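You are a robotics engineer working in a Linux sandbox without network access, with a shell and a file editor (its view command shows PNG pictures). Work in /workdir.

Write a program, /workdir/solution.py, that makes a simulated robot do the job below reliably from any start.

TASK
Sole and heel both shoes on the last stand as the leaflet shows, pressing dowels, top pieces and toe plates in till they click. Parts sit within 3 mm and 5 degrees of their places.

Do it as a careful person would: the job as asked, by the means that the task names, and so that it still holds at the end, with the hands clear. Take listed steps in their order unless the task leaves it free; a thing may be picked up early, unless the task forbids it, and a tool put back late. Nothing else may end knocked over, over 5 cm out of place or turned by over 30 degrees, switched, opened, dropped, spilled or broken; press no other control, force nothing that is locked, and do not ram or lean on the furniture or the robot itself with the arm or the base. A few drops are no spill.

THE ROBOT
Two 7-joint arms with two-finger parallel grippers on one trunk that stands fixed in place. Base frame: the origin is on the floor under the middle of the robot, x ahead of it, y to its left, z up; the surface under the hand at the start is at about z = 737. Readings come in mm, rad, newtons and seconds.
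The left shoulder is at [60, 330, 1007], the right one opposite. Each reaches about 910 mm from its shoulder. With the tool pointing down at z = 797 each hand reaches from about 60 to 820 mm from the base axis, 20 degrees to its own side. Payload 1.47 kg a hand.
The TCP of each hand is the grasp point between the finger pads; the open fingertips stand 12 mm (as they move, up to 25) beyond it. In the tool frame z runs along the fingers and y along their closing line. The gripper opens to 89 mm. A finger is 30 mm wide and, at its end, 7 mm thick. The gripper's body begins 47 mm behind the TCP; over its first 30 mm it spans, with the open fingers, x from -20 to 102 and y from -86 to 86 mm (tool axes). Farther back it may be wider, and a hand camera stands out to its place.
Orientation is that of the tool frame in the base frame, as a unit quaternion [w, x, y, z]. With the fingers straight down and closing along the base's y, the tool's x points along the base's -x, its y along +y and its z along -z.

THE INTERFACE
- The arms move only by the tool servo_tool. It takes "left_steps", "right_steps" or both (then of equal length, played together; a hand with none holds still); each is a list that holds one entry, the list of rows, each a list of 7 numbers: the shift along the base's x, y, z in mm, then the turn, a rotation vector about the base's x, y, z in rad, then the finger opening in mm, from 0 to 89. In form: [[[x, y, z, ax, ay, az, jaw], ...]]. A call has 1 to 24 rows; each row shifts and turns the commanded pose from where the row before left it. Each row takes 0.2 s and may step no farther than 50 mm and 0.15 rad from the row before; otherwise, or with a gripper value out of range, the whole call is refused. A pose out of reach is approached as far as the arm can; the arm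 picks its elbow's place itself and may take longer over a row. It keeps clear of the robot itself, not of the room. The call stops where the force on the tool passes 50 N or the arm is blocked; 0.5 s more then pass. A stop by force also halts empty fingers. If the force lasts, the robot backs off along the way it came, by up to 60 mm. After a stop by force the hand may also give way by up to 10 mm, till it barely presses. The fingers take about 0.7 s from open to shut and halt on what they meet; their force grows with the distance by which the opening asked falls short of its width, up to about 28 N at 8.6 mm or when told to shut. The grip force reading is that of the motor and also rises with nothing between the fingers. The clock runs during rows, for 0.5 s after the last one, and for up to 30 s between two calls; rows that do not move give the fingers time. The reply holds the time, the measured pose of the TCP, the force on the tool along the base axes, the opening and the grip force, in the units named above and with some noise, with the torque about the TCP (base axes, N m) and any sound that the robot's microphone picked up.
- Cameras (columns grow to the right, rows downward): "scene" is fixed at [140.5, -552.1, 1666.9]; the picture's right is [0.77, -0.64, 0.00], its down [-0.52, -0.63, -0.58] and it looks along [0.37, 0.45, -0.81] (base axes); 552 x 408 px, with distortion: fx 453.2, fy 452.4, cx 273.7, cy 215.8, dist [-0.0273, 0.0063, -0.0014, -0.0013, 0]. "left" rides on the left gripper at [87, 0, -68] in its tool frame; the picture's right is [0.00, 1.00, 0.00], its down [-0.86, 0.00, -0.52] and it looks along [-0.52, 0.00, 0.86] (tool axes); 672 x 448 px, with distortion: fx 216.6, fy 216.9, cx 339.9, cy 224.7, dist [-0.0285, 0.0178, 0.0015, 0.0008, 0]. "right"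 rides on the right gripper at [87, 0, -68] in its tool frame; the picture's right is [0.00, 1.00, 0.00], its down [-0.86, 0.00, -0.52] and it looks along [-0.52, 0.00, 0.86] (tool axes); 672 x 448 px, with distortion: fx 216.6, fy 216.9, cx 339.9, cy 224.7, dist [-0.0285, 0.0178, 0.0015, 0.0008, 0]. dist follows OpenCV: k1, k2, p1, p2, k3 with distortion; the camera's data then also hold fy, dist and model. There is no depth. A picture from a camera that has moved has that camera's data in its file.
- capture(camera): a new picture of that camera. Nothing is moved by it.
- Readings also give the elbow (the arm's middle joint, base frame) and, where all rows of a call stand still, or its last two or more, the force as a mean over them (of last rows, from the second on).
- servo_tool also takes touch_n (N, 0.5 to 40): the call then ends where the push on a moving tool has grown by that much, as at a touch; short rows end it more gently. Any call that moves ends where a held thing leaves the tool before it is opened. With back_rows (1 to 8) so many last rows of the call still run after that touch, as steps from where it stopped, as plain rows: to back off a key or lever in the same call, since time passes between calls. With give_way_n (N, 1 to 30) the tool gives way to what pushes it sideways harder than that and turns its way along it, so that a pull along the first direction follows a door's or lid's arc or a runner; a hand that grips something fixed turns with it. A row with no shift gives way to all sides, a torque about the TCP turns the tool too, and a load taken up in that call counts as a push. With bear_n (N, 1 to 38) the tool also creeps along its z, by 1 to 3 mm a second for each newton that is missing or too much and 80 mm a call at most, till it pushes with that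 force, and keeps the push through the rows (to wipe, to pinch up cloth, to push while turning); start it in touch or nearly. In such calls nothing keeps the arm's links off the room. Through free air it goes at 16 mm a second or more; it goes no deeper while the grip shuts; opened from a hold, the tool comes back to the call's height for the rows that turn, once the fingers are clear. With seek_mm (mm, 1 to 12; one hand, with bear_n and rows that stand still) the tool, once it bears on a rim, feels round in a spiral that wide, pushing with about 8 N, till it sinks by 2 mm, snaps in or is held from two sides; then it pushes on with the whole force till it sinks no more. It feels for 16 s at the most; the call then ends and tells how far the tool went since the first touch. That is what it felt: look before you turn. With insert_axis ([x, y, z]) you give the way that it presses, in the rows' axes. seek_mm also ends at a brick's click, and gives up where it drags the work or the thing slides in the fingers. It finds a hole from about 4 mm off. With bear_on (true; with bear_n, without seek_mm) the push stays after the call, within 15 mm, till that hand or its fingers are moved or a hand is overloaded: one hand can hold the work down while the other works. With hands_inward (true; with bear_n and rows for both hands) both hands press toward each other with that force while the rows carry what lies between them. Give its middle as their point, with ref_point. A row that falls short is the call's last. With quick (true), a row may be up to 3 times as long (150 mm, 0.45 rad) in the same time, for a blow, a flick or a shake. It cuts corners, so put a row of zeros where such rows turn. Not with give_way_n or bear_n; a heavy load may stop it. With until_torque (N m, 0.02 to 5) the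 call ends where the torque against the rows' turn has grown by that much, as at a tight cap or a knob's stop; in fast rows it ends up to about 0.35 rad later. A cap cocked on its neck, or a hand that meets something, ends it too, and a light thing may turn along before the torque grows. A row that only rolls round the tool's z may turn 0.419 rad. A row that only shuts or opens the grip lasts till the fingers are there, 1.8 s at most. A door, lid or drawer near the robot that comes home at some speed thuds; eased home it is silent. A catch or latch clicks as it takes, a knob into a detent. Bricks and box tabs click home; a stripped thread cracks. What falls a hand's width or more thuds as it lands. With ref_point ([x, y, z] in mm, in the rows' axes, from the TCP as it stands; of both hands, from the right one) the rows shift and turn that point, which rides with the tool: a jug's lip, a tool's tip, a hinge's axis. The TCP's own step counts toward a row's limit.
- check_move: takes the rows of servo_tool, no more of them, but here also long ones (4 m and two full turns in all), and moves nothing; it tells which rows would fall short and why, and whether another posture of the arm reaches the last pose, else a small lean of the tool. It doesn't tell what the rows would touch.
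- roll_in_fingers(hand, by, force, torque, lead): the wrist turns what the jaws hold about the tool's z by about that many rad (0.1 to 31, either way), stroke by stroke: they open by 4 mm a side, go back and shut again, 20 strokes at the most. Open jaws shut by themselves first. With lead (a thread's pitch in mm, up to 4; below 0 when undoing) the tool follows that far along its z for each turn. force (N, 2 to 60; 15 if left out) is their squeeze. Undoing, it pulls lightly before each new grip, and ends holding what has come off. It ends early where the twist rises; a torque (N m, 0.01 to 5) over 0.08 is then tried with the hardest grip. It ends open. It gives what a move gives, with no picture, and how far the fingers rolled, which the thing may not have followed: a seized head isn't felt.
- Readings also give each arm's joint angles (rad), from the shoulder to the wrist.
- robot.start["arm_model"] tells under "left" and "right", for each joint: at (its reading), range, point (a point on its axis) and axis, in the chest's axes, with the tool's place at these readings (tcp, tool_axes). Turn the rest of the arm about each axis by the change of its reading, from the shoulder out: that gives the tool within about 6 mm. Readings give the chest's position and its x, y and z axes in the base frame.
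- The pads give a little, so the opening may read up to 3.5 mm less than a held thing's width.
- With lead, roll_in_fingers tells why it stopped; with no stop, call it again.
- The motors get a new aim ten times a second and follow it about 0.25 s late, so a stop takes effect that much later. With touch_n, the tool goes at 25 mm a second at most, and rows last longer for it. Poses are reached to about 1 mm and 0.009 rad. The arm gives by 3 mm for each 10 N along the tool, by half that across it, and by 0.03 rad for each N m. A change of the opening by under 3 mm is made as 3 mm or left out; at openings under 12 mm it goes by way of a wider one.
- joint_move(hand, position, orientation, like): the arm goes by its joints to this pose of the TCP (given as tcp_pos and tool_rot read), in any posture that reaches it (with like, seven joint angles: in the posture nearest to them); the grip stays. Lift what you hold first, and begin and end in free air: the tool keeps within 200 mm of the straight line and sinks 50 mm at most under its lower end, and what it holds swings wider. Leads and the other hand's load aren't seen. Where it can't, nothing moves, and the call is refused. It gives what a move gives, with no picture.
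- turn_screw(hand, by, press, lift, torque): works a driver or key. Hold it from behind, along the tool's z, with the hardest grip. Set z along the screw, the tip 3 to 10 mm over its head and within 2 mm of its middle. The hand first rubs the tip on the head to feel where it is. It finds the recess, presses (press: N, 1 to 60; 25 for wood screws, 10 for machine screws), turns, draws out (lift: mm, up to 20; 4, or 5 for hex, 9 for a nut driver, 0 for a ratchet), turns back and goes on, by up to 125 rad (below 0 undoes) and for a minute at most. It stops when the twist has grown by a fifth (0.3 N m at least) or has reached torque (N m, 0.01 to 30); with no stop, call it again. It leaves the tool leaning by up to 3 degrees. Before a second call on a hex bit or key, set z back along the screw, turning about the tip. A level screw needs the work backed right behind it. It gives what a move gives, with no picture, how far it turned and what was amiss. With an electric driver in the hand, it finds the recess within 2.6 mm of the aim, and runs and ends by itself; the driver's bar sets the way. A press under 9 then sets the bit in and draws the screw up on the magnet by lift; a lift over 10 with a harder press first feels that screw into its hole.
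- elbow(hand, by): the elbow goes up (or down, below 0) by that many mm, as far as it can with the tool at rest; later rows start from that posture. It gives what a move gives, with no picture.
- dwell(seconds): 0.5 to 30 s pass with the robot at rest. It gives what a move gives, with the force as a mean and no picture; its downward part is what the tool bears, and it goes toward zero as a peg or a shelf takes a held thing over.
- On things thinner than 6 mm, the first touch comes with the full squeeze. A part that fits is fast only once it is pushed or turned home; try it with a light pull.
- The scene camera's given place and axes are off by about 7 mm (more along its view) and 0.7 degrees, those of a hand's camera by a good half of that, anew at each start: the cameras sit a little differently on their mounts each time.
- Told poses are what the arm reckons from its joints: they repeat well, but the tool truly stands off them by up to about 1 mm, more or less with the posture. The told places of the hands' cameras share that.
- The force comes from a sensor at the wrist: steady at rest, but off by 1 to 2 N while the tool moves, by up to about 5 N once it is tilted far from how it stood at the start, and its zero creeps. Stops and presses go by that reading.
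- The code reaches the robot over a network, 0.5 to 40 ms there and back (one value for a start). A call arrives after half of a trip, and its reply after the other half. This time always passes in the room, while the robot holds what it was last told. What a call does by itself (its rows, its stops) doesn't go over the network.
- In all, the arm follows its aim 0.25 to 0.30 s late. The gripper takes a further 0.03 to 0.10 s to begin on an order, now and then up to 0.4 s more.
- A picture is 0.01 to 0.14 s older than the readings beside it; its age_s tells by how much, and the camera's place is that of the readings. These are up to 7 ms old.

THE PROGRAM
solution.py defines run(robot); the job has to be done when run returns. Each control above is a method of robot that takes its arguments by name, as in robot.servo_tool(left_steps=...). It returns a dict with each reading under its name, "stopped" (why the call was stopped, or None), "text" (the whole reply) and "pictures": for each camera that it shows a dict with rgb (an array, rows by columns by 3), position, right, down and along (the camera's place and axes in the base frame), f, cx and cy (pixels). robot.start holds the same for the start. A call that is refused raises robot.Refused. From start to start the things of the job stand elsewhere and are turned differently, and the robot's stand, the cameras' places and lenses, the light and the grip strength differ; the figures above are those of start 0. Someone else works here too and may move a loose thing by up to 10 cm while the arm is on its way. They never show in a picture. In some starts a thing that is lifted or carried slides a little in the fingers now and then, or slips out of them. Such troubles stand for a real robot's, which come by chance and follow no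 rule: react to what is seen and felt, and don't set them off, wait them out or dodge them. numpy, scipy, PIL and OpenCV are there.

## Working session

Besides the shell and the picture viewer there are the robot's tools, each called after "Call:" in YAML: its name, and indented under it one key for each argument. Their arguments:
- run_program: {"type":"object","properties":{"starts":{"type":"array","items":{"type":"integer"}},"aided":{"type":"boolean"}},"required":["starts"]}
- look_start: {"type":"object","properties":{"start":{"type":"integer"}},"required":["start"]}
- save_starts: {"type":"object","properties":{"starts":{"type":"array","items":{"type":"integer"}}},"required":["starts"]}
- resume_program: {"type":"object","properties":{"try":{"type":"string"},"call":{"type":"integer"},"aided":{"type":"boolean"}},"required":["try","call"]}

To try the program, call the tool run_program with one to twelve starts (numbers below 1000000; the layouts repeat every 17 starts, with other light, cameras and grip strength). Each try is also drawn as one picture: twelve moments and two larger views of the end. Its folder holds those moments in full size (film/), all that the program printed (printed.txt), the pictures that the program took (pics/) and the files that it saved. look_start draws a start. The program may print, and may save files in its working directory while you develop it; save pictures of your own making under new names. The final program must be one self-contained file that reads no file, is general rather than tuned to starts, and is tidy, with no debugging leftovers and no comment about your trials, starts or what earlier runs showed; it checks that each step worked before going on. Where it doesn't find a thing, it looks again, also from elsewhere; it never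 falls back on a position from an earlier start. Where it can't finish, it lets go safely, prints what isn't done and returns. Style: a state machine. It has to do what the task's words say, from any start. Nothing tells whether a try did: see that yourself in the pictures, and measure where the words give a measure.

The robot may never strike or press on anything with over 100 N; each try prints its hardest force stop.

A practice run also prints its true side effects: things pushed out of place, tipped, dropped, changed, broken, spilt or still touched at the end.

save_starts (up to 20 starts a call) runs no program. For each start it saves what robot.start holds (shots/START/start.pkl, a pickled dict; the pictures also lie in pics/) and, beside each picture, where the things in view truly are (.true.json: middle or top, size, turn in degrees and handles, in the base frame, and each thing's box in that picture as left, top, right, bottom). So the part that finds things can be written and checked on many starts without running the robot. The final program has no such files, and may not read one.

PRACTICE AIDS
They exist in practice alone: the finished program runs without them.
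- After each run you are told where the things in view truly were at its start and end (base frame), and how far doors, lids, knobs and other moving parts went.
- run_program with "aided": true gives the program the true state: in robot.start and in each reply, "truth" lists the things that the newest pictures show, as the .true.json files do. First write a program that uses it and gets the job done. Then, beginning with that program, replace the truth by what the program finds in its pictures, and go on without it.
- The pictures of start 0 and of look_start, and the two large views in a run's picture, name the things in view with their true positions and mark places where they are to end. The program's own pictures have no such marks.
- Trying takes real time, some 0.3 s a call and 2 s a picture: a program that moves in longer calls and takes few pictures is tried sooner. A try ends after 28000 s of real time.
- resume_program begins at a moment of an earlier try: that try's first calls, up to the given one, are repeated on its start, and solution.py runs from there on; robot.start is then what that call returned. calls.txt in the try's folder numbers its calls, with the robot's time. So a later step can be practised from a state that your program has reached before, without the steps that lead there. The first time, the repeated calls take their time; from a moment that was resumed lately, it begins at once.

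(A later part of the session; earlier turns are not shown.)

```bash
cd /workdir && cat src/b_shapes.py
```

```text
# ---------------------------------------------------------------- the things of the job
# A shoe's axes: origin in its rear heel hole, x to the toe, z up.  Outlines are those of the
# right-hand shoe, as rows of (x, least y, greatest y); the left-hand shoe is its mirror image.

SOLE_OUTLINE = [
    (-20.6, -3, 3), (-20, -6.6, 6.6), (-19, -9.2, 9.4), (-17, -12.1, 12.2), (-14, -14.7, 14.8),
    (-10, -17, 17.1), (-5, -19.2, 19.3), (0, -20.8, 21), (10, -23.2, 23.5), (20, -24.6, 25.4),
    (30, -25.4, 26.8), (40, -25.4, 27.6), (50, -24.8, 28), (60, -24, 28.1), (70, -23.6, 28.6),
    (80, -24.4, 29.9), (90, -26.5, 31.9), (100, -29.8, 34.7), (110, -33.3, 37.1),
    (120, -36.3, 38.6), (130, -38.1, 39), (140, -38.9, 38.6), (150, -39.1, 37.5),
    (160, -38.8, 36.2), (170, -37.6, 33.9), (180, -35.7, 30.7), (190, -33.1, 26.8),
    (200, -29.9, 22.2), (210, -25.8, 16.5), (216, -22.5, 12.1), (220, -19.3, 8.3),
    (222, -16.7, 5.5), (223.5, -13.7, 1.7), (224.4, -8.5, -3)]
CORK_OUTLINE = [
    (130.9, -22.5, 22.8), (132, -24.2, 24.7), (133, -25.1, 25.5), (135, -25.7, 26.2),
    (140, -26.2, 26), (147, -26.4, 25.4), (154, -26.4, 24.4), (161, -26, 23.2), (168, -25.2, 21.4),
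    (175, -23.9, 19.3), (182, -22, 16.5), (188, -20.3, 14.1), (191, -19, 12.5), (192, -18.1, 11.6),
    (193, -16, 9.5)]
HEEL_OUTLINE = [(x, -y, y) for x, y in [
    (-18.1, 1.5), (-17.5, 5), (-16, 9), (-14, 12.1), (-11, 15.2), (-7, 17.8), (-2, 19.8), (4, 21.6),
    (12, 23.3), (20, 24.6), (28, 25.7), (36, 26.5), (43, 27), (45, 26.5), (46, 25)]]
PLATE_OUTLINE = [(x, -y, y) for x, y in [
    (-9.4, 20), (-7, 20), (-3, 19.7), (-1, 19.3), (1, 18.6), (3, 17.4), (5, 15.8), (7, 13.6),
    (8.6, 11.3), (10.1, 8.2), (11.1, 4.8), (11.5, 1.5)]]
DOWEL_HOLES = (0.0, 30.0)
TOE_HOLE = (209.0, -4.1)
WAIST = (51.0, 125.0)                     # the shoe rises between these two x
RISE = 15.0
SLOPE = np.degrees(np.arctan2(RISE, WAIST[1] - WAIST[0]))
SHOE_SPACING = 120.0
SHOE_HEIGHT = 124.5                       # heel seat over the bench
RAIL_HEIGHT = 18.0
MIRROR = {"right": 1, "left": -1}

# Colours are (warmth, greenness, brightness) against the bench's: see tone_of.  The rarity tells
# how sure it is that nothing round a thing has its colour; sheens are its colours in glare and shade.
Colour = namedtuple("Colour", "middle spread rarity sheens", defaults=[0.6, ()])
# A grip: the point between the pads, the closing line's yaw and the face's pitch there, the
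# width, how far the fingertips reach below that point, and how unwelcome the grip is.
Grip = namedtuple("Grip", "at yaw pitch width bite cost")


def rise(x):
    return np.interp(x, WAIST, (0.0, RISE))


def outline(rows, mirror=1, shift=0.0):
    """The smooth, counter-clockwise loop through rows of (x, least y, greatest y)."""
    rows = np.array(rows, float)
    x = np.interp(np.arange(0, len(rows) - 0.9, 1 / 3), np.arange(len(rows)), rows[:, 0])
    y = PchipInterpolator(rows[:, 0], rows[:, 1:])(x)
    loop = np.r_[np.c_[x, y[:, 0]], np.c_[x, y[:, 1]][::-1]]
    return (loop * [1, mirror] + [0, shift])[::mirror]


def rectangle(x0, x1, y0, y1):
    return np.array([[x0, y0], [x1, y0], [x1, y1], [x0, y1]], float)


def circle(x, y, radius, count=24):
    angle = np.linspace(0, 2 * np.pi, count, endpoint=False)
    return np.c_[x + radius * np.cos(angle), y + radius * np.sin(angle)]


def along_loop(loop, step, least, carried=None):
    """Evenly spaced points of a loop (or of values carried along it) and its outward normals."""
    sides = np.roll(loop, -1, 0) - loop
    lengths = norm(sides) + 1e-9
    ends = np.cumsum(lengths)
    count = int(max(least, ends[-1] / step))
    at = (np.arange(count) + 0.5) * ends[-1] / count
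    i = np.searchsorted(ends, at)
    share = ((at - ends[i]) / lengths[i] + 1)[:, None]
    values = loop if carried is None else carried
    points = values[i] + share * (np.roll(values, -1, 0)[i] - values[i])
    return points, unit(np.c_[sides[i, 1], -sides[i, 0]])


def grown(loop, by):
    points, normals = along_loop(loop, 1.0, 12)
    return points + by * normals


def sole_boxes(pose, mirror, depth):
    """Boxes round a sole, or round a shoe's welt, piece by piece from heel to toe."""
    loop, boxes = outline(SOLE_OUTLINE, mirror), []
    cuts = (-21, WAIST[0], 88, 105, WAIST[1], 180, 195, 205, 213, 219, 224)
    for a, b in zip(cuts, cuts[1:]):
        y = loop[(loop[:, 0] >= a) & (loop[:, 0] <= b), 1]
        slope = np.degrees(np.arctan2(rise(b) - rise(a), b - a))
        boxes.append(box(pose @ frame(a, 0, rise(a), pitch=-slope), (0, y.min(), 0), (b - a, y.max(), -depth)))
    return boxes


class Shape:
    """What is known of a thing's form and colour, in its own axes.

    twins are the turns that leave it as it is; rests are the pitches at which it can lie.
    """

    def __init__(self, name, cloud, thick, colour, grips, rests, twins):
        self.name, self.cloud, self.thick, self.colour, self.grips = name, cloud, thick, colour, grips
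        self.rests, self.twins = rests, twins or [frame()]
        self.low, self.high = cloud.min(0), cloud.max(0)
        self.middle = (self.low + self.high) / 2
        self.radius = norm(cloud - self.middle).max()
        self.overturn = frame(z=-thick, roll=180)

    def centre(self, pose):
        return apply(pose, self.middle)

    def boxes(self, pose):
        return [box(pose, self.low, self.high)]

    def lying(self, spot, yaw, pitch):
        """The pose in which the part touches a level spot."""
        attitude = frame(pitch=pitch)
        heights = apply(attitude, self.cloud)[:, 2]
        foot = self.cloud[heights < heights.min() + 0.1].mean(0)
        return spot @ frame(yaw=yaw) @ frame(*(foot - self.middle)[:2]) @ attitude @ frame(*-foot)

    def twin_near(self, pose, other):
        return max((pose @ twin for twin in self.twins), key=lambda p: np.sum(p[:3, :3] * other[:3, :3]))

    def apart(self, pose, other):
        """How far any point of the thing has to go, at most, from one pose to the other."""
        return norm(apply(self.twin_near(pose, other) - other, self.cloud)).max()


class Sheet(Shape):
    """A sheet, known by the edges of its upper face; bent is the mirror of the shoe that it follows."""

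    section = frame()

    def __init__(self, name, loops, holes, thick, colour, grips=(), rests=(0,), twins=None, bent=0, step=2.0):
        self.loops, self.holes, self.bent = loops, holes, bent
        samples = [along_loop(loop, step, 10) for loop in loops + [h[::-1] for h in holes]]
        flat, normal = (np.concatenate(s) for s in zip(*samples))
        self.rim = self.lifted(flat)
        self.ahead = self.lifted(flat + 0.2 * np.c_[-normal[:, 1], normal[:, 0]])
        self.inner = self.core = self.lifted(flat - 2.5 * normal)
        super().__init__(name, np.r_[self.rim, self.rim - thick * UP], thick, colour, grips, rests, twins)

    def lifted(self, xy):
        return np.c_[xy, abs(self.bent) * rise(xy[:, 0])]

    def boxes(self, pose):
        return sole_boxes(pose, self.bent, self.thick) if self.bent else super().boxes(pose)

    def walls(self):
        """Point sets whose hulls cover the edges that the thing shows, but for those of its pockets."""
        loops = self.loops + [hole for hole in self.holes if np.ptp(hole[:, 0]) < 20]
        edges = [self.lifted(along_loop(loop, 4, 10)[0]) for loop in loops]
        return np.concatenate([np.stack([np.roll(edge, k, 0) - z * UP for k in (0, 1) for z in (0, self.thick)], 1)
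                               for edge in edges])

    def skeleton(self):
        """A few points round the thing's widest section, from its middle, and their outward normals."""
        flat, normal = along_loop(self.loops[0], np.inf, 24)
        return self.lifted(flat) - self.thick / 2 * UP - self.middle, normal @ self.section[:3, :2].T

    def contour(self, view, pose):
        """The rim's points, their outward normals in the picture, and how wide the wall shows there."""
        rim, ahead, inner, foot = view.project(
            apply(pose, [self.rim, self.ahead, self.inner, self.rim - self.thick * UP]))
        normal = unit(ahead - rim)[:, ::-1] * [1, -1]
        normal *= np.sign(((rim - inner) * normal).sum(1))[:, None]
        return self.rim, normal, np.clip(((foot - rim) * normal).sum(1), 0, 20)


class Solid(Shape):
    """A small convex body, known by its silhouette."""

    section = frame(pitch=90)

    def __init__(self, name, layers, colour, grips, rests, twins=None, peg=0.0):
        self.corners = np.concatenate([np.c_[loop, np.full(len(loop), z)] for loop, z in layers])
        self.core = np.c_[self.corners[:, :2], self.corners[:, 2].clip(-4, 4)]    # never inside a hole
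        self.inner = 0.5 * (self.corners + self.corners.mean(0))
        cloud = np.r_[[(self.corners[:, 2].min() - peg) * UP], self.corners]
        super().__init__(name, cloud, np.ptp(self.corners[:, 2]), colour, grips, rests, twins)
        self.middle = (self.corners.min(0) + self.corners.max(0)) / 2

    def walls(self):
        return self.corners[None]

    def skeleton(self):
        flat = along_loop(rectangle(self.low[2], self.high[2], self.low[1], self.high[1]), np.inf, 24)
        return flat @ self.section[:3, :2].T

    def contour(self, view, pose):
        seen = view.project(apply(pose, self.corners))
        hull = cv2.convexHull(seen.astype(np.float32), returnPoints=False)[:, 0]
        points, normal = along_loop(seen[hull], np.inf, 64, self.corners[hull])
        return points, normal, np.zeros(len(points))


def shoes_shape(places):
    """The bare undersides of the shoes at these places: pairs of mirror and y."""
    loops, holes = [], []
    for mirror, y in places:
        loops.append(grown(outline(SOLE_OUTLINE, mirror, y), -0.15))
        holes += [circle(x, y, 4.05) for x in DOWEL_HOLES]
        holes += [circle(TOE_HOLE[0], y + mirror * TOE_HOLE[1], 2.8),
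                  rectangle(53.1, 120.9, y - 8.25, y + 8.25),
                  grown(outline(CORK_OUTLINE, mirror, y), 0.65)]
    return Sheet("shoes", loops, holes, 4.0, Colour((0.78, -0.03, 0.1), (0.2, 0.12, 0.8)),
                 bent=places[0][0], step=2.0 * len(places))


def sole_shape(mirror):
    holes = HEEL_HOLES + [circle(TOE_HOLE[0], mirror * TOE_HOLE[1], 2.9)]
    grips = [Grip((68, mirror * 2.7, rise(68)), 90, -SLOPE, 54.5, 5.6, 0),
             Grip((36, mirror * 1.0, 0), 90, 0, 53.0, 5.6, 25), Grip((138, 0, RISE), 90, 0, 77.8, 5.6, 30),
             Grip((120, mirror * 0.4, RISE), 90, 0, 77.3, 5.6, 50), Grip((156, mirror * -0.5, RISE), 90, 0, 77.3, 5.6, 50)]
    return Sheet("sole", [grown(outline(SOLE_OUTLINE, mirror), 0.1)], holes, 5.0,
                 Colour((0.63, 0.08, 0.4), (0.15, 0.1, 0.7)), grips, (0, 180), bent=mirror, step=3.0)


def cork_shape(mirror):
    grips = [Grip((162, mirror * -3.0, 0), 0, 0, 62.2, 4.6, 0),
             Grip((147, mirror * -0.5, 0), 90, 0, 52.0, 4.6, 25)]
    return Sheet("cork filler", [outline(CORK_OUTLINE, mirror)], [], 4.0,
                 Colour((0.78, 0.07, 0.15), (0.16, 0.1, 0.7)), grips, (0, 180))


HEEL_HOLES = [circle(x, 0, 4.2) for x in DOWEL_HOLES]
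HEEL_GRIPS = [Grip((14, 0, 0), 0, 0, 64.0, 6.0, 0), Grip((36, 0, 0), 90, 0, 53.5, 6.0, 35)]
STAND = shoes_shape([(mirror, -mirror * SHOE_SPACING / 2) for mirror in MIRROR.values()])
SHOES = {side: shoes_shape([(mirror, 0.0)]) for side, mirror in MIRROR.items()}
SOLES = {side: sole_shape(mirror) for side, mirror in MIRROR.items()}
CORKS = {side: cork_shape(mirror) for side, mirror in MIRROR.items()}
SHANK = Sheet("shank", [rectangle(-33.0, 33.0, -7.0, 7.0)], [], 3.5,
              Colour((-0.04, -0.07, 0.2), (0.14, 0.09, 1.2)),
              [Grip((0, 0, 0), 90, 0, 14.5, 3.8, 0), Grip((16, 0, 0), 90, 0, 14.5, 3.8, 30)],
              twins=[frame(), frame(yaw=180)])
DARK_LIFT = Sheet("dark lift", [outline(HEEL_OUTLINE)], HEEL_HOLES, 6.0,
                  Colour((0.55, -0.2, -0.4), (0.24, 0.11, 0.7)), HEEL_GRIPS)
PALE_LIFT = Sheet("pale lift", [outline(HEEL_OUTLINE)], HEEL_HOLES, 6.0,
                  Colour((0.36, 0.09, 0.6), (0.15, 0.1, 0.7)), HEEL_GRIPS)
TOP_PIECE = Sheet("top piece", [outline(HEEL_OUTLINE)], [], 9.0,
                  Colour((-0.03, -0.08, -0.55), (0.13, 0.08, 0.7)), HEEL_GRIPS, (0, 180))
DOWEL = Solid("dowel", [(circle(0, 0, r), z) for r, z in ((2.6, 20), (4, 18.5), (4, -18.5), (2.6, -20))],
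              Colour((0.52, 0.06, 0.1), (0.22, 0.13, 0.9)),
              [Grip((0, 0, 20), 90, 0, 8.0, 16.0, 0), Grip((4, 0, 12), 90, 90, 8.0, 8.3, 20)],
              (0, 90, 180, 270),
              [frame(yaw=yaw, roll=roll) for yaw in range(0, 360, 30) for roll in (0, 180)])
BRASS = Colour((1.2, 0.62, 0.1), (0.6, 0.36, 1.5), 1.0,
               [Colour((0.5, 0.38, 0.8), (0.25, 0.14, 0.6)), Colour((0.12, 0.05, 1.1), (0.2, 0.2, 0.45)),
                Colour((1.35, 0.8, -1.4), (0.6, 0.42, 0.8))])
TOE_PLATE = Solid("toe plate", [(outline(PLATE_OUTLINE), z) for z in (0, -4)], BRASS,
                  [Grip((-5, 0, 0), 90, 0, 40.0, 6.0, 5), Grip((1, 0, 0), 0, 0, 20.9, 6.0, 0)],
                  (0, 49, -53, 180), peg=12.0)
# Grips with the corners of the pads, for a part of which only one end can be reached.
END_GRIPS = {SHANK: [Grip((x, 0, 0), 90, 0, 14.5, 3.8, x) for x in (28, 39)],
             DOWEL: [Grip((4, 0, z), 90, 90, 8.0, 8.3, z) for z in (0, 21, 28)]}
# The stand is bolted down in a corner: its plate, the bench and two walls, from the stand's foot.
ROOM_BLOCKS = [((-28, -107, 0), (118, 107, 10)), ((-200, -1000, 0), (800, 1000, -200)),
               ((-600, 642, -200), (800, 1000, 1000)), ((494, -1000, -200), (800, 1000, 1000))]
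# A shoe's upper and its post: x from, x to, half the width, depth under the heel seat.
SHOE_BLOCKS = [(-22, 140, 26, 52), (-16, 100, 18, 80), (140, 190, 24, 34), (26, 58, 16, 120)]
# The right-hand mat, its rests and its holders: x from, x to, y from, y to, height over the bench.
MAT_BLOCKS = [(-155, 155, -155, 155, 8), (-106, -66, 96, 120, 18), (33, 93, 96, 120, 33),
              (-140, 130, -4, 20, 18), (-140, 30, -92, -68, 18), (-92, -84, -150, -134, 18),
              (-48, -40, -150, -134, 18), (15, 85, -150, -130, 24), (88, 106, -89, -71, 22)]
FOOT = Sheet("foot", [rectangle(-22, 120, -108, 108)], [circle(x, y, 6) for x, y in grid((-10, 108), (-96, 96))],
             10.0, None, step=10.0)
MAT = Sheet("mat", [rectangle(-155, 155, -155, 155)], [], 8.0, None, step=10.0)
LEAFLET = Sheet("leaflet", [rectangle(0, 315, -210, 210)], [], 0.0,
                Colour((0.03, -0.09, 0.85), (0.15, 0.1, 0.4)), step=10.0)
LEAFLET_LEAN = -60.0


def mat_places(side):
    """The shapes that a mat is made for, each with its pose there."""
    places = [(SHANK, -65.7, -142.5, 21.5), (CORKS[side], -159.7, -79, 22), (DOWEL, 27.5, -140, 30),
              (DOWEL, 72.5, -140, 30), (SOLES[side], -102.3, 108, 23), (DARK_LIFT, -115.3, 8, 24),
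              (DARK_LIFT, -15.2, 8, 24), (PALE_LIFT, 85, 8, 24), (TOP_PIECE, -115.3, -80, 27)]
    return [(shape, frame(x, MIRROR[side] * y, z)) for shape, x, y, z in places]
```

```bash
cd /workdir && cat src/c_vision.py
```

```text
# ---------------------------------------------------------------- seeing

Sighting = namedtuple("Sighting", "pose quality seen")
COMPASS = circle(0, 0, 1, 16)
CHANCE = np.random.default_rng(0)


def tone_of(rgb):
    log = np.log(np.maximum(rgb, 0) + 6.0)
    red, green, blue = log[..., 0], log[..., 1], log[..., 2]
    return np.stack([red - blue, 2 * green - red - blue, (red + green + blue) / 3], -1)


def bench_tone(rgb):
    """The tone of the grey-green bench and walls, which fill most of a wide view."""
    tone = tone_of(cv2.blur(rgb, (3, 3))[:380:3, ::3].astype(np.float32)).reshape(-1, 3)
    level = np.median(tone[:, 2])
    grey = (abs(tone[:, 0]) < 0.3) & (tone[:, 1] > 0) & (abs(tone[:, 2] - level) < 0.6)
    return np.median(tone[grey] if grey.any() else tone, 0)


def likeness(tone, colour):
    off = (tone - np.float32(colour.middle)) / np.float32(colour.spread)
    like = 1 / (1 + (off * off).sum(-1) ** 2)
    return np.max([like] + [likeness(tone, sheen) for sheen in colour.sheens], 0)


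def sample(image, uv, method=cv2.INTER_LINEAR):
    uv = np.clip(uv, -50, 2000).astype(np.float32)
    if uv.ndim == 2:
        return cv2.remap(image, uv[None], None, method)[0]
    return cv2.remap(image, uv, None, method)


def tip_reach(opening):
    """How far the fingertips stand beyond the TCP; the fingers swing on 55 mm links."""
    return np.sqrt(55.0 ** 2 - (opening / 2 - 8.94) ** 2) - 29.7


def finger_blocks(opening):
    """Point sets, in the tool's axes, whose hulls cover the gripper in its own camera."""
    half, tip = opening / 2, tip_reach(opening)
    blocks = [grid((-38, 38), (-55, 55), (-78, -90))]
    for side in (-1, 1):
        pad = np.r_[grid((-15, 15), (half, half + 7.5), (tip,)),
                    grid((-15, 15), (half, half + 11), (tip - 18, tip - 40))]
        links = np.r_[grid((-17, 17), (half + 2, half + 16), (tip - 39,)),
                      grid((-17, 17), (half + 40,), (tip - 58,)),
                      grid((-17, 17), (10, 60), (-80,))]
        blocks += [pad * [1, side, 1], links * [1, side, 1]]
    return blocks


class View:
    """A picture from a hand camera; fix is the camera's true pose in its told one."""

    def __init__(self, picture, fix, grey, tool, opening, obstacles=None):
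        self.rgb = np.ascontiguousarray(picture["rgb"], np.float32)
        self.tone = tone_of(cv2.GaussianBlur(self.rgb, (0, 0), 0.7)) - grey
        axes = np.column_stack([picture[k] for k in ("right", "down", "along")])
        self.told = pose_of(Rotation.from_matrix(axes).as_matrix(), picture["position"])
        self.pose = self.told @ fix
        self.focal = np.array([picture["f"], picture.get("fy", picture["f"])])
        self.middle = np.array([picture["cx"], picture["cy"]])
        self.lens = np.array(picture.get("dist", np.zeros(5)), float)
        self.tool, self.obstacles = tool, obstacles
        self.clear = np.ones(self.rgb.shape[:2], np.float32)
        self.hide([apply(tool, block) for block in finger_blocks(opening)])

    def project(self, points):
        local = (points - self.pose[:3, 3]) @ self.pose[:3, :3]
        depth = np.maximum(local[..., 2], 1.0)
        x, y = local[..., 0] / depth, local[..., 1] / depth
        r = np.minimum(x * x + y * y, 5.0)
        k1, k2, p1, p2, k3 = self.lens
        gain = 1 + r * (k1 + r * (k2 + r * k3)) + 2 * np.clip(p1 * y + p2 * x, -0.02, 0.02)
        return np.stack([x * gain + p2 * r, y * gain + p1 * r], -1) * self.focal + self.middle

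    def rays(self, uv):
        plain = (uv - self.middle) / self.focal
        plain = cv2.undistortPoints(plain.reshape(-1, 1, 2), np.eye(3), self.lens).reshape(plain.shape)
        return unit(plain @ self.pose[:3, :2].T + self.pose[:3, 2])

    def shows(self, points):
        """Which of the points are in the picture and hidden by nothing."""
        shown = sample(self.clear, self.project(points)) > 0.9
        return shown & (self.obstacles.free_share(self.pose[:3, 3], points) == 1) if self.obstacles else shown

    def scale(self, point):
        """Pixels to the mm at a point."""
        return self.focal[0] / max((point - self.pose[:3, 3]) @ self.pose[:3, 2], 40.0)

    def hide(self, blocks):
        """Mark as unseen whatever lies behind the hulls of these point sets."""
        for points in blocks:
            points = points[(points - self.pose[:3, 3]) @ self.pose[:3, 2] > 8]
            if len(points) > 2:
                hull = cv2.convexHull(self.project(points).round().astype(np.int32))
                cv2.fillConvexPoly(self.clear, hull, 0)
                cv2.polylines(self.clear, [hull], True, 0, 2)


def find_edges(view, shape, pose, reach):
    """Look along the contour's normals, reach pixels each way, for the edge of the shape.

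    Gives the contour's points, where they were found, their normals, their weights (nought where
    no edge shows) and which of them are in sight.  Where a wall shows, the edge may be its foot.
    """
    points, normal, wall = shape.contour(view, pose)
    at = view.project(apply(pose, points))
    steps = np.arange(-reach - 2, reach + wall.max() + 2.01, 0.5)
    lines = at[:, None] + steps[:, None] * normal[:, None]
    aside = normal[:, None, ::-1] * [0.8, -0.8]
    rgb = sum(sample(view.rgb, lines + k * aside, cv2.INTER_CUBIC) for k in (-1, 0, 1)) / 3
    inner = view.project(apply(pose, shape.inner))
    tones = sample(view.tone, inner)
    own = (likeness(tones, shape.colour) > 0.3) & (sample(view.clear, inner) > 0.9)
    colour = shape.colour
    if isinstance(shape, Sheet) and own.sum() > 8:
        colour = Colour(np.median(tones[own], 0), np.array(colour.spread) * [1, 1, 0.8])
    like = likeness(sample(view.tone, lines), colour)
    slope = norm(rgb[:, 4:] - rgb[:, :-4])
    before, peak, after = slope[:, 1:-3], slope[:, 2:-2], slope[:, 3:-1]
    score = like[:, :-8] * (1 - shape.colour.rarity * like[:, 8:]) * peak / (peak + 20)
    score *= (peak >= before) & (peak >= after) & (peak > 7)
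    steps = steps[4:-4]
    off = np.minimum(abs(steps), abs(steps - wall[:, None])) / reach
    score *= off <= 1
    best = np.arange(len(at)), np.argmax(score * np.exp(-0.7 * off ** 2), 1)
    bend = np.maximum(2 * peak[best] - before[best] - after[best], 1e-3)
    offset = steps[best[1]] + np.clip(0.25 * (after[best] - before[best]) / bend, -0.3, 0.3)
    found = at + offset[:, None] * normal
    in_sight = view.shows(apply(pose, points)) & (sample(view.clear, at + 2 * normal) > 0.9)
    weight = np.clip((score[best] - 0.04) / 0.12, 0, 1) * (sample(view.clear, found) > 0.9)
    weight *= in_sight * np.where(wall > 0.5, 0.4, 1.0)
    down_wall = np.where(wall < 2, 0.5 * (wall > 0), offset > wall / 2)
    return points - np.outer(down_wall * shape.thick, UP), found, normal, weight, in_sight


def edge_slopes(view, points, normal):
    """How fast points move along their normals in the picture as they move in space."""
    at = view.project(points)
    moved = view.project(points + 0.1 * np.eye(3)[:, None])
    return at, 10 * ((moved - at) * normal).sum(2).T


def fit(shape, views, guess, slack, reach=3.0, axes=np.eye(3)):
    """Fit a shape's pose to the edges in the views, starting up to reach mm off.

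    slack tells how far the pose may be from the guess: three shifts and three turns, along the
    columns of axes.  The last view is taken as exact; the others may each be a little off.
    """
    size = 7 + 3 * (len(views) - 1)
    stiffness = 1 / np.r_[slack, 0.25, [0.4] * (size - 7)] ** 2
    state, pose, start = np.zeros(size), guess, shape.centre(guess)
    for share in (1.0, 0.7, 0.45, 0.25, 0.0, 0.0):
        rows, misses, weights, widths, sights = [], [], [], [], []
        for i, view in enumerate(reversed(views)):
            own = slice(4 + 3 * i, 7 + 3 * i)
            placed = shifted(pose, state[own]) if i else pose
            pixels = np.clip(np.round(share * reach * view.scale(start)), 2, 24)
            points, found, normal, weight, in_sight = find_edges(view, shape, placed, pixels)
            points = apply(placed, points)
            at, slopes = edge_slopes(view, points, normal)
            row = np.zeros((len(points), size))
            row[:, :3] = slopes @ axes
            row[:, 3:6] = np.radians(np.cross(points - shape.centre(placed), slopes)) @ axes
            row[:, 6] = 1
            if i:
                row[:, own] = slopes
            rows.append(row)
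            misses.append(((found - at) * normal).sum(1) - state[6])
            weights.append(weight)
            widths.append(np.full(len(points), 0.3 * pixels))
            sights.append(in_sight)
        rows, misses, weights, widths, sights = map(
            np.concatenate, (rows, misses, weights, widths, sights))
        step = np.zeros(size)
        for _ in range(4):
            trust = weights / (1 + ((misses - rows @ step) / widths) ** 2) / np.maximum(widths, 0.8) ** 2
            step = np.linalg.solve(rows.T @ (rows * trust[:, None]) + np.diag(stiffness),
                                   rows.T @ (trust * misses) - stiffness * state)
        state += step
        pose = shifted(turned(pose, axes @ step[3:6], shape.centre(pose)), axes @ step[:3])
    hits = np.minimum(weights / 0.3, 1) / (1 + ((misses - rows @ step) / 0.9) ** 4)
    return Sighting(pose, hits.sum() / (sights.sum() + 3), sights.mean())


def surest(sightings):
    """The first of the sightings that is about as good as the best, if there are any."""
    sightings = list(sightings)
    return next((s for s in sightings if all(s.quality > other.quality - 0.015 for other in sightings)), None)


def way_up(views, pose):
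    """A toe plate's pose, turned over if its grey pin is seen on the other face."""

    def warmth(view, points):
        return sample(view.tone, view.project(apply(upright, points)))[:, 0]

    upright = pose if tilt_of(pose) < 90 else pose @ TOE_PLATE.overturn
    pin, face = grid((-1.5, 0, 1.5), (-1.5, 0, 1.5), (2,)), grid((-4, 0, 4), (-10, 10), (0,))
    faces = [(view, np.median(warmth(view, face))) for view in views
             if angle_between(apply(inverse(upright), view.pose[:3, 3]), UP) < 60]
    pin_shows = [warmth(view, pin).min() < 0.65 * brass for view, brass in faces if brass > 0.7]
    if not pin_shows:
        return pose
    return upright @ TOE_PLATE.overturn if all(pin_shows) else upright


def fit_resting(shape, views, guess, reach):
    """Fit a loose part; it is taken to rest on something level unless the views say otherwise."""
    seen = fit(shape, views, guess, [6, 6, 6, 6, 6, 8], reach)
    tilt, hinge = tilt_of(seen.pose), unit(np.cross(UP, seen.pose[:3, 2]))
    rest = abs(min(shape.rests, key=lambda pitch: tilt_of(seen.pose @ frame(pitch=-pitch))))
    doubt = 0.02 if isinstance(shape, Sheet) else 0.2 if abs(rest - tilt) < 14 else 0.1
    if abs(rest - tilt) < 30:
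        resting = fit(shape, views, turned(seen.pose, (rest - tilt) * hinge, shape.centre(seen.pose)),
                      [6, 6, 6, 0.15, 8 if rest % 180 else 0.15, 8], 2,
                      np.column_stack([hinge, np.cross(UP, hinge), UP]))
        if resting.quality > seen.quality - doubt:
            seen = resting
    return seen._replace(pose=way_up(views, seen.pose)) if shape is TOE_PLATE else seen


def leaflet_guess(views, level):
    """The pose in which the leaflet, leaning back on the bench, best covers what is white."""
    spots = grid(np.arange(300, 1200, 20), np.arange(-700, 701, 20), (level + 5,))
    rim, normal = along_loop(LEAFLET.loops[0], 45, 0)
    fields = [cv2.blur((likeness(view.tone, LEAFLET.colour) - 0.3) * view.clear, (7, 7)) for view in views]
    choices = []
    for yaw in range(-70, 71, 5):
        pose, score = frame(yaw=yaw, pitch=LEAFLET_LEAN), 0
        for (view, field), way in itertools.product(zip(views, fields), (-1, 1)):
            points = apply(pose, np.c_[rim + way * 18 * normal, np.zeros(len(rim))])
            score = score - way * sample(field, view.project(spots[:, None] + points)).sum(1)
        choices.append((score.max(), shifted(pose, spots[score.argmax()])))
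    return max(choices, key=lambda choice: choice[0])[1]


def sheet_guesses(shape, view, plane, radius, yaws, count):
    """The best places for a sheet's upper face in a plane, within radius of its origin."""
    cell = max(1.0, shape.radius / 40, radius / 130)
    half = int(shape.radius / cell) + 5
    span = int(radius / cell) + half
    y, x = np.mgrid[-span:span + 1, -span:span + 1] * cell
    uv = view.project(apply(plane, np.dstack([x, y, 0 * x])))
    field = sample((likeness(view.tone, shape.colour) - 0.5) * view.clear, uv)
    scores = []
    for yaw in yaws:
        spin = turn_matrix([0, 0, yaw])[:2, :2]
        mask = np.zeros((2 * half + 1,) * 2, np.uint8)
        for loops, value in ((shape.loops, 1), (shape.holes, 0)):
            for loop in loops:
                corners = ((loop - shape.middle[:2]) @ spin.T / cell + half) * 16
                cv2.fillPoly(mask, [corners.round().astype(np.int32)], value, shift=4)
        ring = cv2.dilate(mask, np.ones((7, 7), np.uint8)) - mask
        band = mask - cv2.erode(mask, None, iterations=int(20 / cell))
        template = np.float32(band / band.sum() - ring / ring.sum())
        scores.append(cv2.matchTemplate(field, template, cv2.TM_CCORR))
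    which, score = np.argmax(scores, 0), np.max(scores, 0)
    guesses = []
    while len(guesses) < count and score.max() > 0.12:
        row, column = np.unravel_index(np.argmax(score), score.shape)
        x, y = (np.array([column, row]) - span + half) * cell
        middle = frame(*-shape.middle - shape.thick / 2 * UP)
        guesses.append(plane @ frame(x, y, 0, yaws[which[row, column]]) @ middle)
        cv2.circle(score, (int(column), int(row)), int((10 + shape.radius / 8) / cell), 0, -1)
    return guesses


def patches(shape, view):
    """Where the lines of sight through the patches of the shape's colour and size meet the bench."""
    mask = np.uint8((likeness(view.tone, shape.colour._replace(sheens=())) > 0.4) & (view.clear > 0))
    _, _, stats, middles = cv2.connectedComponentsWithStats(mask)
    eye, points = view.pose[:3, 3], []
    for area, middle in zip(stats[1:, cv2.CC_STAT_AREA], middles[1:]):
        if area >= 10:
            way = 800 * view.rays(middle)
            share = view.obstacles.free_share(eye, (eye + way)[None])[0]
            if 0.05 < share < 1 and 35 < area / view.scale(eye + share * way) ** 2 < 1500:
                points.append(eye + share * way)
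    return points


def solid_spots(shape, views):
    """Where a solid may be: where its patches meet in the two views, or just over the bench."""
    eyes = np.array([view.pose[:3, 3] for view in views])
    points = [patches(shape, view) for view in views]
    spots = []
    for pair in itertools.product(*points):
        rays = unit(np.array(pair) - eyes)
        lengths = np.linalg.lstsq(rays.T * [1, -1], eyes[1] - eyes[0], rcond=None)[0]
        ends = eyes + lengths[:, None] * rays
        if norm(ends[0] - ends[1]) < 6 and 0 < (ends - pair)[:, 2].max() < 50:
            spots.append(ends.mean(0))
    for eye, hits in zip(eyes, points):
        for point, height in itertools.product(hits, (6, 14)):
            spot = point + (eye - point) * height / max(eye[2] - point[2], 50)
            if all(norm(spot - other) > 4 for other in spots):
                spots.append(spot)
    return spots


def cover(shape, views, pose):
    """How well a solid at this pose covers a patch of its colour, and no more."""
    score = 0.0
    for view in views:
        points, normal, _ = shape.contour(view, pose)
        at = view.project(apply(pose, points))
        inside, outside = likeness(sample(view.tone, np.stack([at - 1.5 * normal, at + 2 * normal])),
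                                   shape.colour)
        shown = view.shows(apply(pose, points))
        score += ((inside - outside) * shown).sum() / (shown.sum() + 3)
    return score / len(views)


def solid_guesses(shape, views, spot):
    """The likeliest poses of a solid round a spot, one for each way in which it can rest."""
    choices = [[frame(*spot - sunk * UP) for sunk in (0, 5, 10)] if shape is DOWEL and not pitch else
               [frame(*spot, yaw, pitch) @ frame(*-shape.middle) for yaw in range(0, 360, 15)]
               for pitch in shape.rests if pitch < 180]
    best = [max(poses, key=lambda pose: cover(shape, views, pose)) for poses in choices]
    return [pose for pose in best if cover(shape, views, pose) > 0.15]


class Traces:
    """The edges in a view that have a shape's colour on one side and that no known thing explains."""

    def __init__(self, shape, view, known, obstacles):
        self.view = view = copy.deepcopy(view)
        eye, size = view.pose[:3, 3], view.clear.shape
        for part in known:
            walls = apply(part.pose, part.shape.walls())
            view.hide(walls[obstacles.free_share(eye, walls[:, 0] + UP) == 1])
        self.clear = cv2.erode(view.clear, None, borderValue=0)
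        ways = 800 * view.rays(np.mgrid[1.5:size[1]:4, 1.5:size[0]:4].T)
        shares = [obstacles.free_share(eye, eye + row) for row in ways]
        self.depth = 800 * cv2.resize(np.array(shares), size[::-1], interpolation=cv2.INTER_NEAREST)
        y, x = np.mgrid[-5:6, -5:6]
        like, steps, insides = np.sqrt(likeness(view.tone, shape.colour)), [], []
        for cos, sin in COMPASS:
            across, along = x * cos + y * sin, y * cos - x * sin
            kernel = across * np.exp(-across ** 2 / 1.6 - along ** 2 / 14)
            steps.append(norm(cv2.filter2D(view.rgb, -1, 2 * kernel / abs(kernel).sum())))
            insides.append(np.roll(like, (round(2 * sin), round(2 * cos)), (0, 1)))
        steps = np.maximum(steps - np.roll(steps, 4, 0) - 2, 0)
        self.edges = insides * steps / (steps + 8) * self.clear
        self.fields = {width: np.array([cv2.GaussianBlur(cv2.dilate(edges, np.ones((width, width))), (0, 0), width / 3)
                                        for edges in self.edges]) for width in (3, 5)}

    def draw(self, count):
        """Some of the edges, by chance: points near where their lines of sight end, and outward ways."""
        weights = self.edges.max(0).ravel().astype(float) ** 4 + 1e-12
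        row, column = np.unravel_index(CHANCE.choice(weights.size, count, p=weights / weights.sum()), self.clear.shape)
        ways = self.view.rays(np.c_[column, row])
        outward = self.view.rays(np.c_[column, row] + COMPASS[self.edges[:, row, column].argmax(0)]) - ways
        far = self.depth[row, column] - CHANCE.normal(6, 10, count)
        return self.view.pose[:3, 3] + far[:, None] * ways, unit(outward)

    def support(self, points, normal, width=3):
        """How well the edges bear out contours, given by their points and their normals in the picture."""
        column, row = self.view.project(points).round().clip(0, np.subtract(self.clear.shape[::-1], 1)).astype(int).T
        way = np.round(np.arctan2(*normal.T[::-1]) * 8 / np.pi).astype(int)
        shown = self.clear[row, column] * (norm(points - self.view.pose[:3, 3]).T < self.depth[row, column] + 14)
        return (self.fields[width][way, row, column] * shown).mean(0) / (0.75 * shown.mean(0) + 0.25)


def traced_guesses(shape, traces, near, radius):
    """The likeliest poses of a part in any attitude: chance guesses, bettered by chance steps."""

    def scores(turns, middles, width):
        points, inner = (loop @ turns.swapaxes(1, 2) + middles[:, None] for loop in (rim, rim - normals))
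        total = 0
        for trace in traces:
            at = trace.view.project(points)
            normal = (np.roll(at, 1, 1) - np.roll(at, -1, 1))[..., ::-1] * [1, -1]
            normal *= np.sign(((at - trace.view.project(inner)) * normal).sum(2, keepdims=True))
            facing = abs(((turns @ shape.section[:3, 2]) * unit(middles - trace.view.pose[:3, 3])).sum(1))
            total = total + trace.support(points, normal, width) * np.minimum(facing + 0.4, 1)
        return total

    rim, normals = shape.skeleton()
    points, outward = (np.concatenate(drawn) for drawn in zip(*(trace.draw(40000) for trace in traces)))
    chosen = CHANCE.permutation(np.argsort(norm((points - near)[:, :2]).clip(radius) + CHANCE.random(len(points)))[:20000])
    count = len(chosen)
    rests = Rotation.from_euler("yz", np.c_[CHANCE.choice(np.intersect1d(shape.rests, (0, 180)), count), CHANCE.uniform(0, 360, count)], True)
    leans = Rotation.from_rotvec(CHANCE.normal(0, (1, 1, 0), (count, 3)) * CHANCE.choice((0, 0.2, 0.6), (count, 1)))
    turns = (leans * rests).as_matrix() @ shape.section[:3, :3].T
    fitting = (outward[chosen, None] @ turns)[:, 0] @ normals.T + CHANCE.uniform(0, 0.05, (count, len(rim)))
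    middles = points[chosen] - (turns @ rim[fitting.argmax(1), :, None])[..., 0]
    score = scores(turns, middles, 5)
    for kept, stride, width in [(300, 4, 5), (200, 3, 5), (100, 2, 5), (60, 2, 3), (60, 1.5, 3), (60, 1, 3), (60, 0.6, 3)]:
        best = np.argsort(-score)[:kept].repeat(4200 // kept)
        steps = CHANCE.normal(0, stride, (4200, 7)) * np.tile(np.linspace(0, 1, 4200 // kept), kept)[:, None]
        turns = Rotation.from_rotvec(steps[:, :3] * [2.5, 2.5, 1] / shape.radius).as_matrix() @ turns[best]
        middles = middles[best] + steps[:, 3:6] + 2 * steps[:, 6:] * unit(middles[best] - traces[0].view.pose[:3, 3])
        score = scores(turns, middles, width)
        best = score.reshape(kept, -1).argmax(1) + np.arange(0, 4200, 4200 // kept)
        turns, middles, score = turns[best], middles[best], score[best]
    guesses = []
    for i in np.argsort(-score):
        guess = pose_of(turns[i], middles[i]) @ frame(*-shape.middle)
        if all(shape.apart(guess, other) > 12 for other in guesses):
            guesses.append(guess)
    return guesses[:5]


def calibrate(edges, fix, stand, touch):
    """The camera's fix and the stand's pose that agree best with all the views of the stand.

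    edges are the views, each with the stand's edges as found in it; touch is the heel seat's
    height as felt, or None.
    """

    def unpack(x):
        return fix @ pose_of(turn_matrix(x[3:6]), x[:3]), stand @ frame(*x[6:10])

    def misses(x):
        new_fix, new_stand = unpack(x)
        parts = []
        for (view, (points, found, normal, weight, _)), error in zip(edges, x[10:].reshape(-1, 6)):
            view.pose = view.told @ new_fix @ pose_of(turn_matrix(error[3:]), error[:3])
            parts.append(((view.project(apply(new_stand, points)) - found) * normal).sum(1) * weight)
        beliefs = np.r_[new_fix[:3, 3] / 7, turn_vector(new_fix) / 0.5,
                        (x[10:].reshape(-1, 6) / [0.3, 0.3, 0.3, 0.1, 0.1, 0.1]).ravel(),
                        0.0 if touch is None else (new_stand[2, 3] - touch) / 0.15]
        return np.concatenate(parts), beliefs

    x = np.zeros(10 + 6 * len(edges))
    for _ in range(5):
        seen, beliefs = misses(x)
        now = np.r_[seen, beliefs]
        slopes = np.stack([np.concatenate(misses(x + 0.01 * e)) - now for e in np.eye(len(x))], 1) * 100
        width = max(0.5, 2 * np.median(abs(seen[seen != 0])))
        trust = np.r_[2 / (1 + (seen / width) ** 2), np.ones(len(beliefs))]
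        x -= np.linalg.solve(slopes.T @ (slopes * trust[:, None]), slopes.T @ (trust * now))
    return unpack(x)
```

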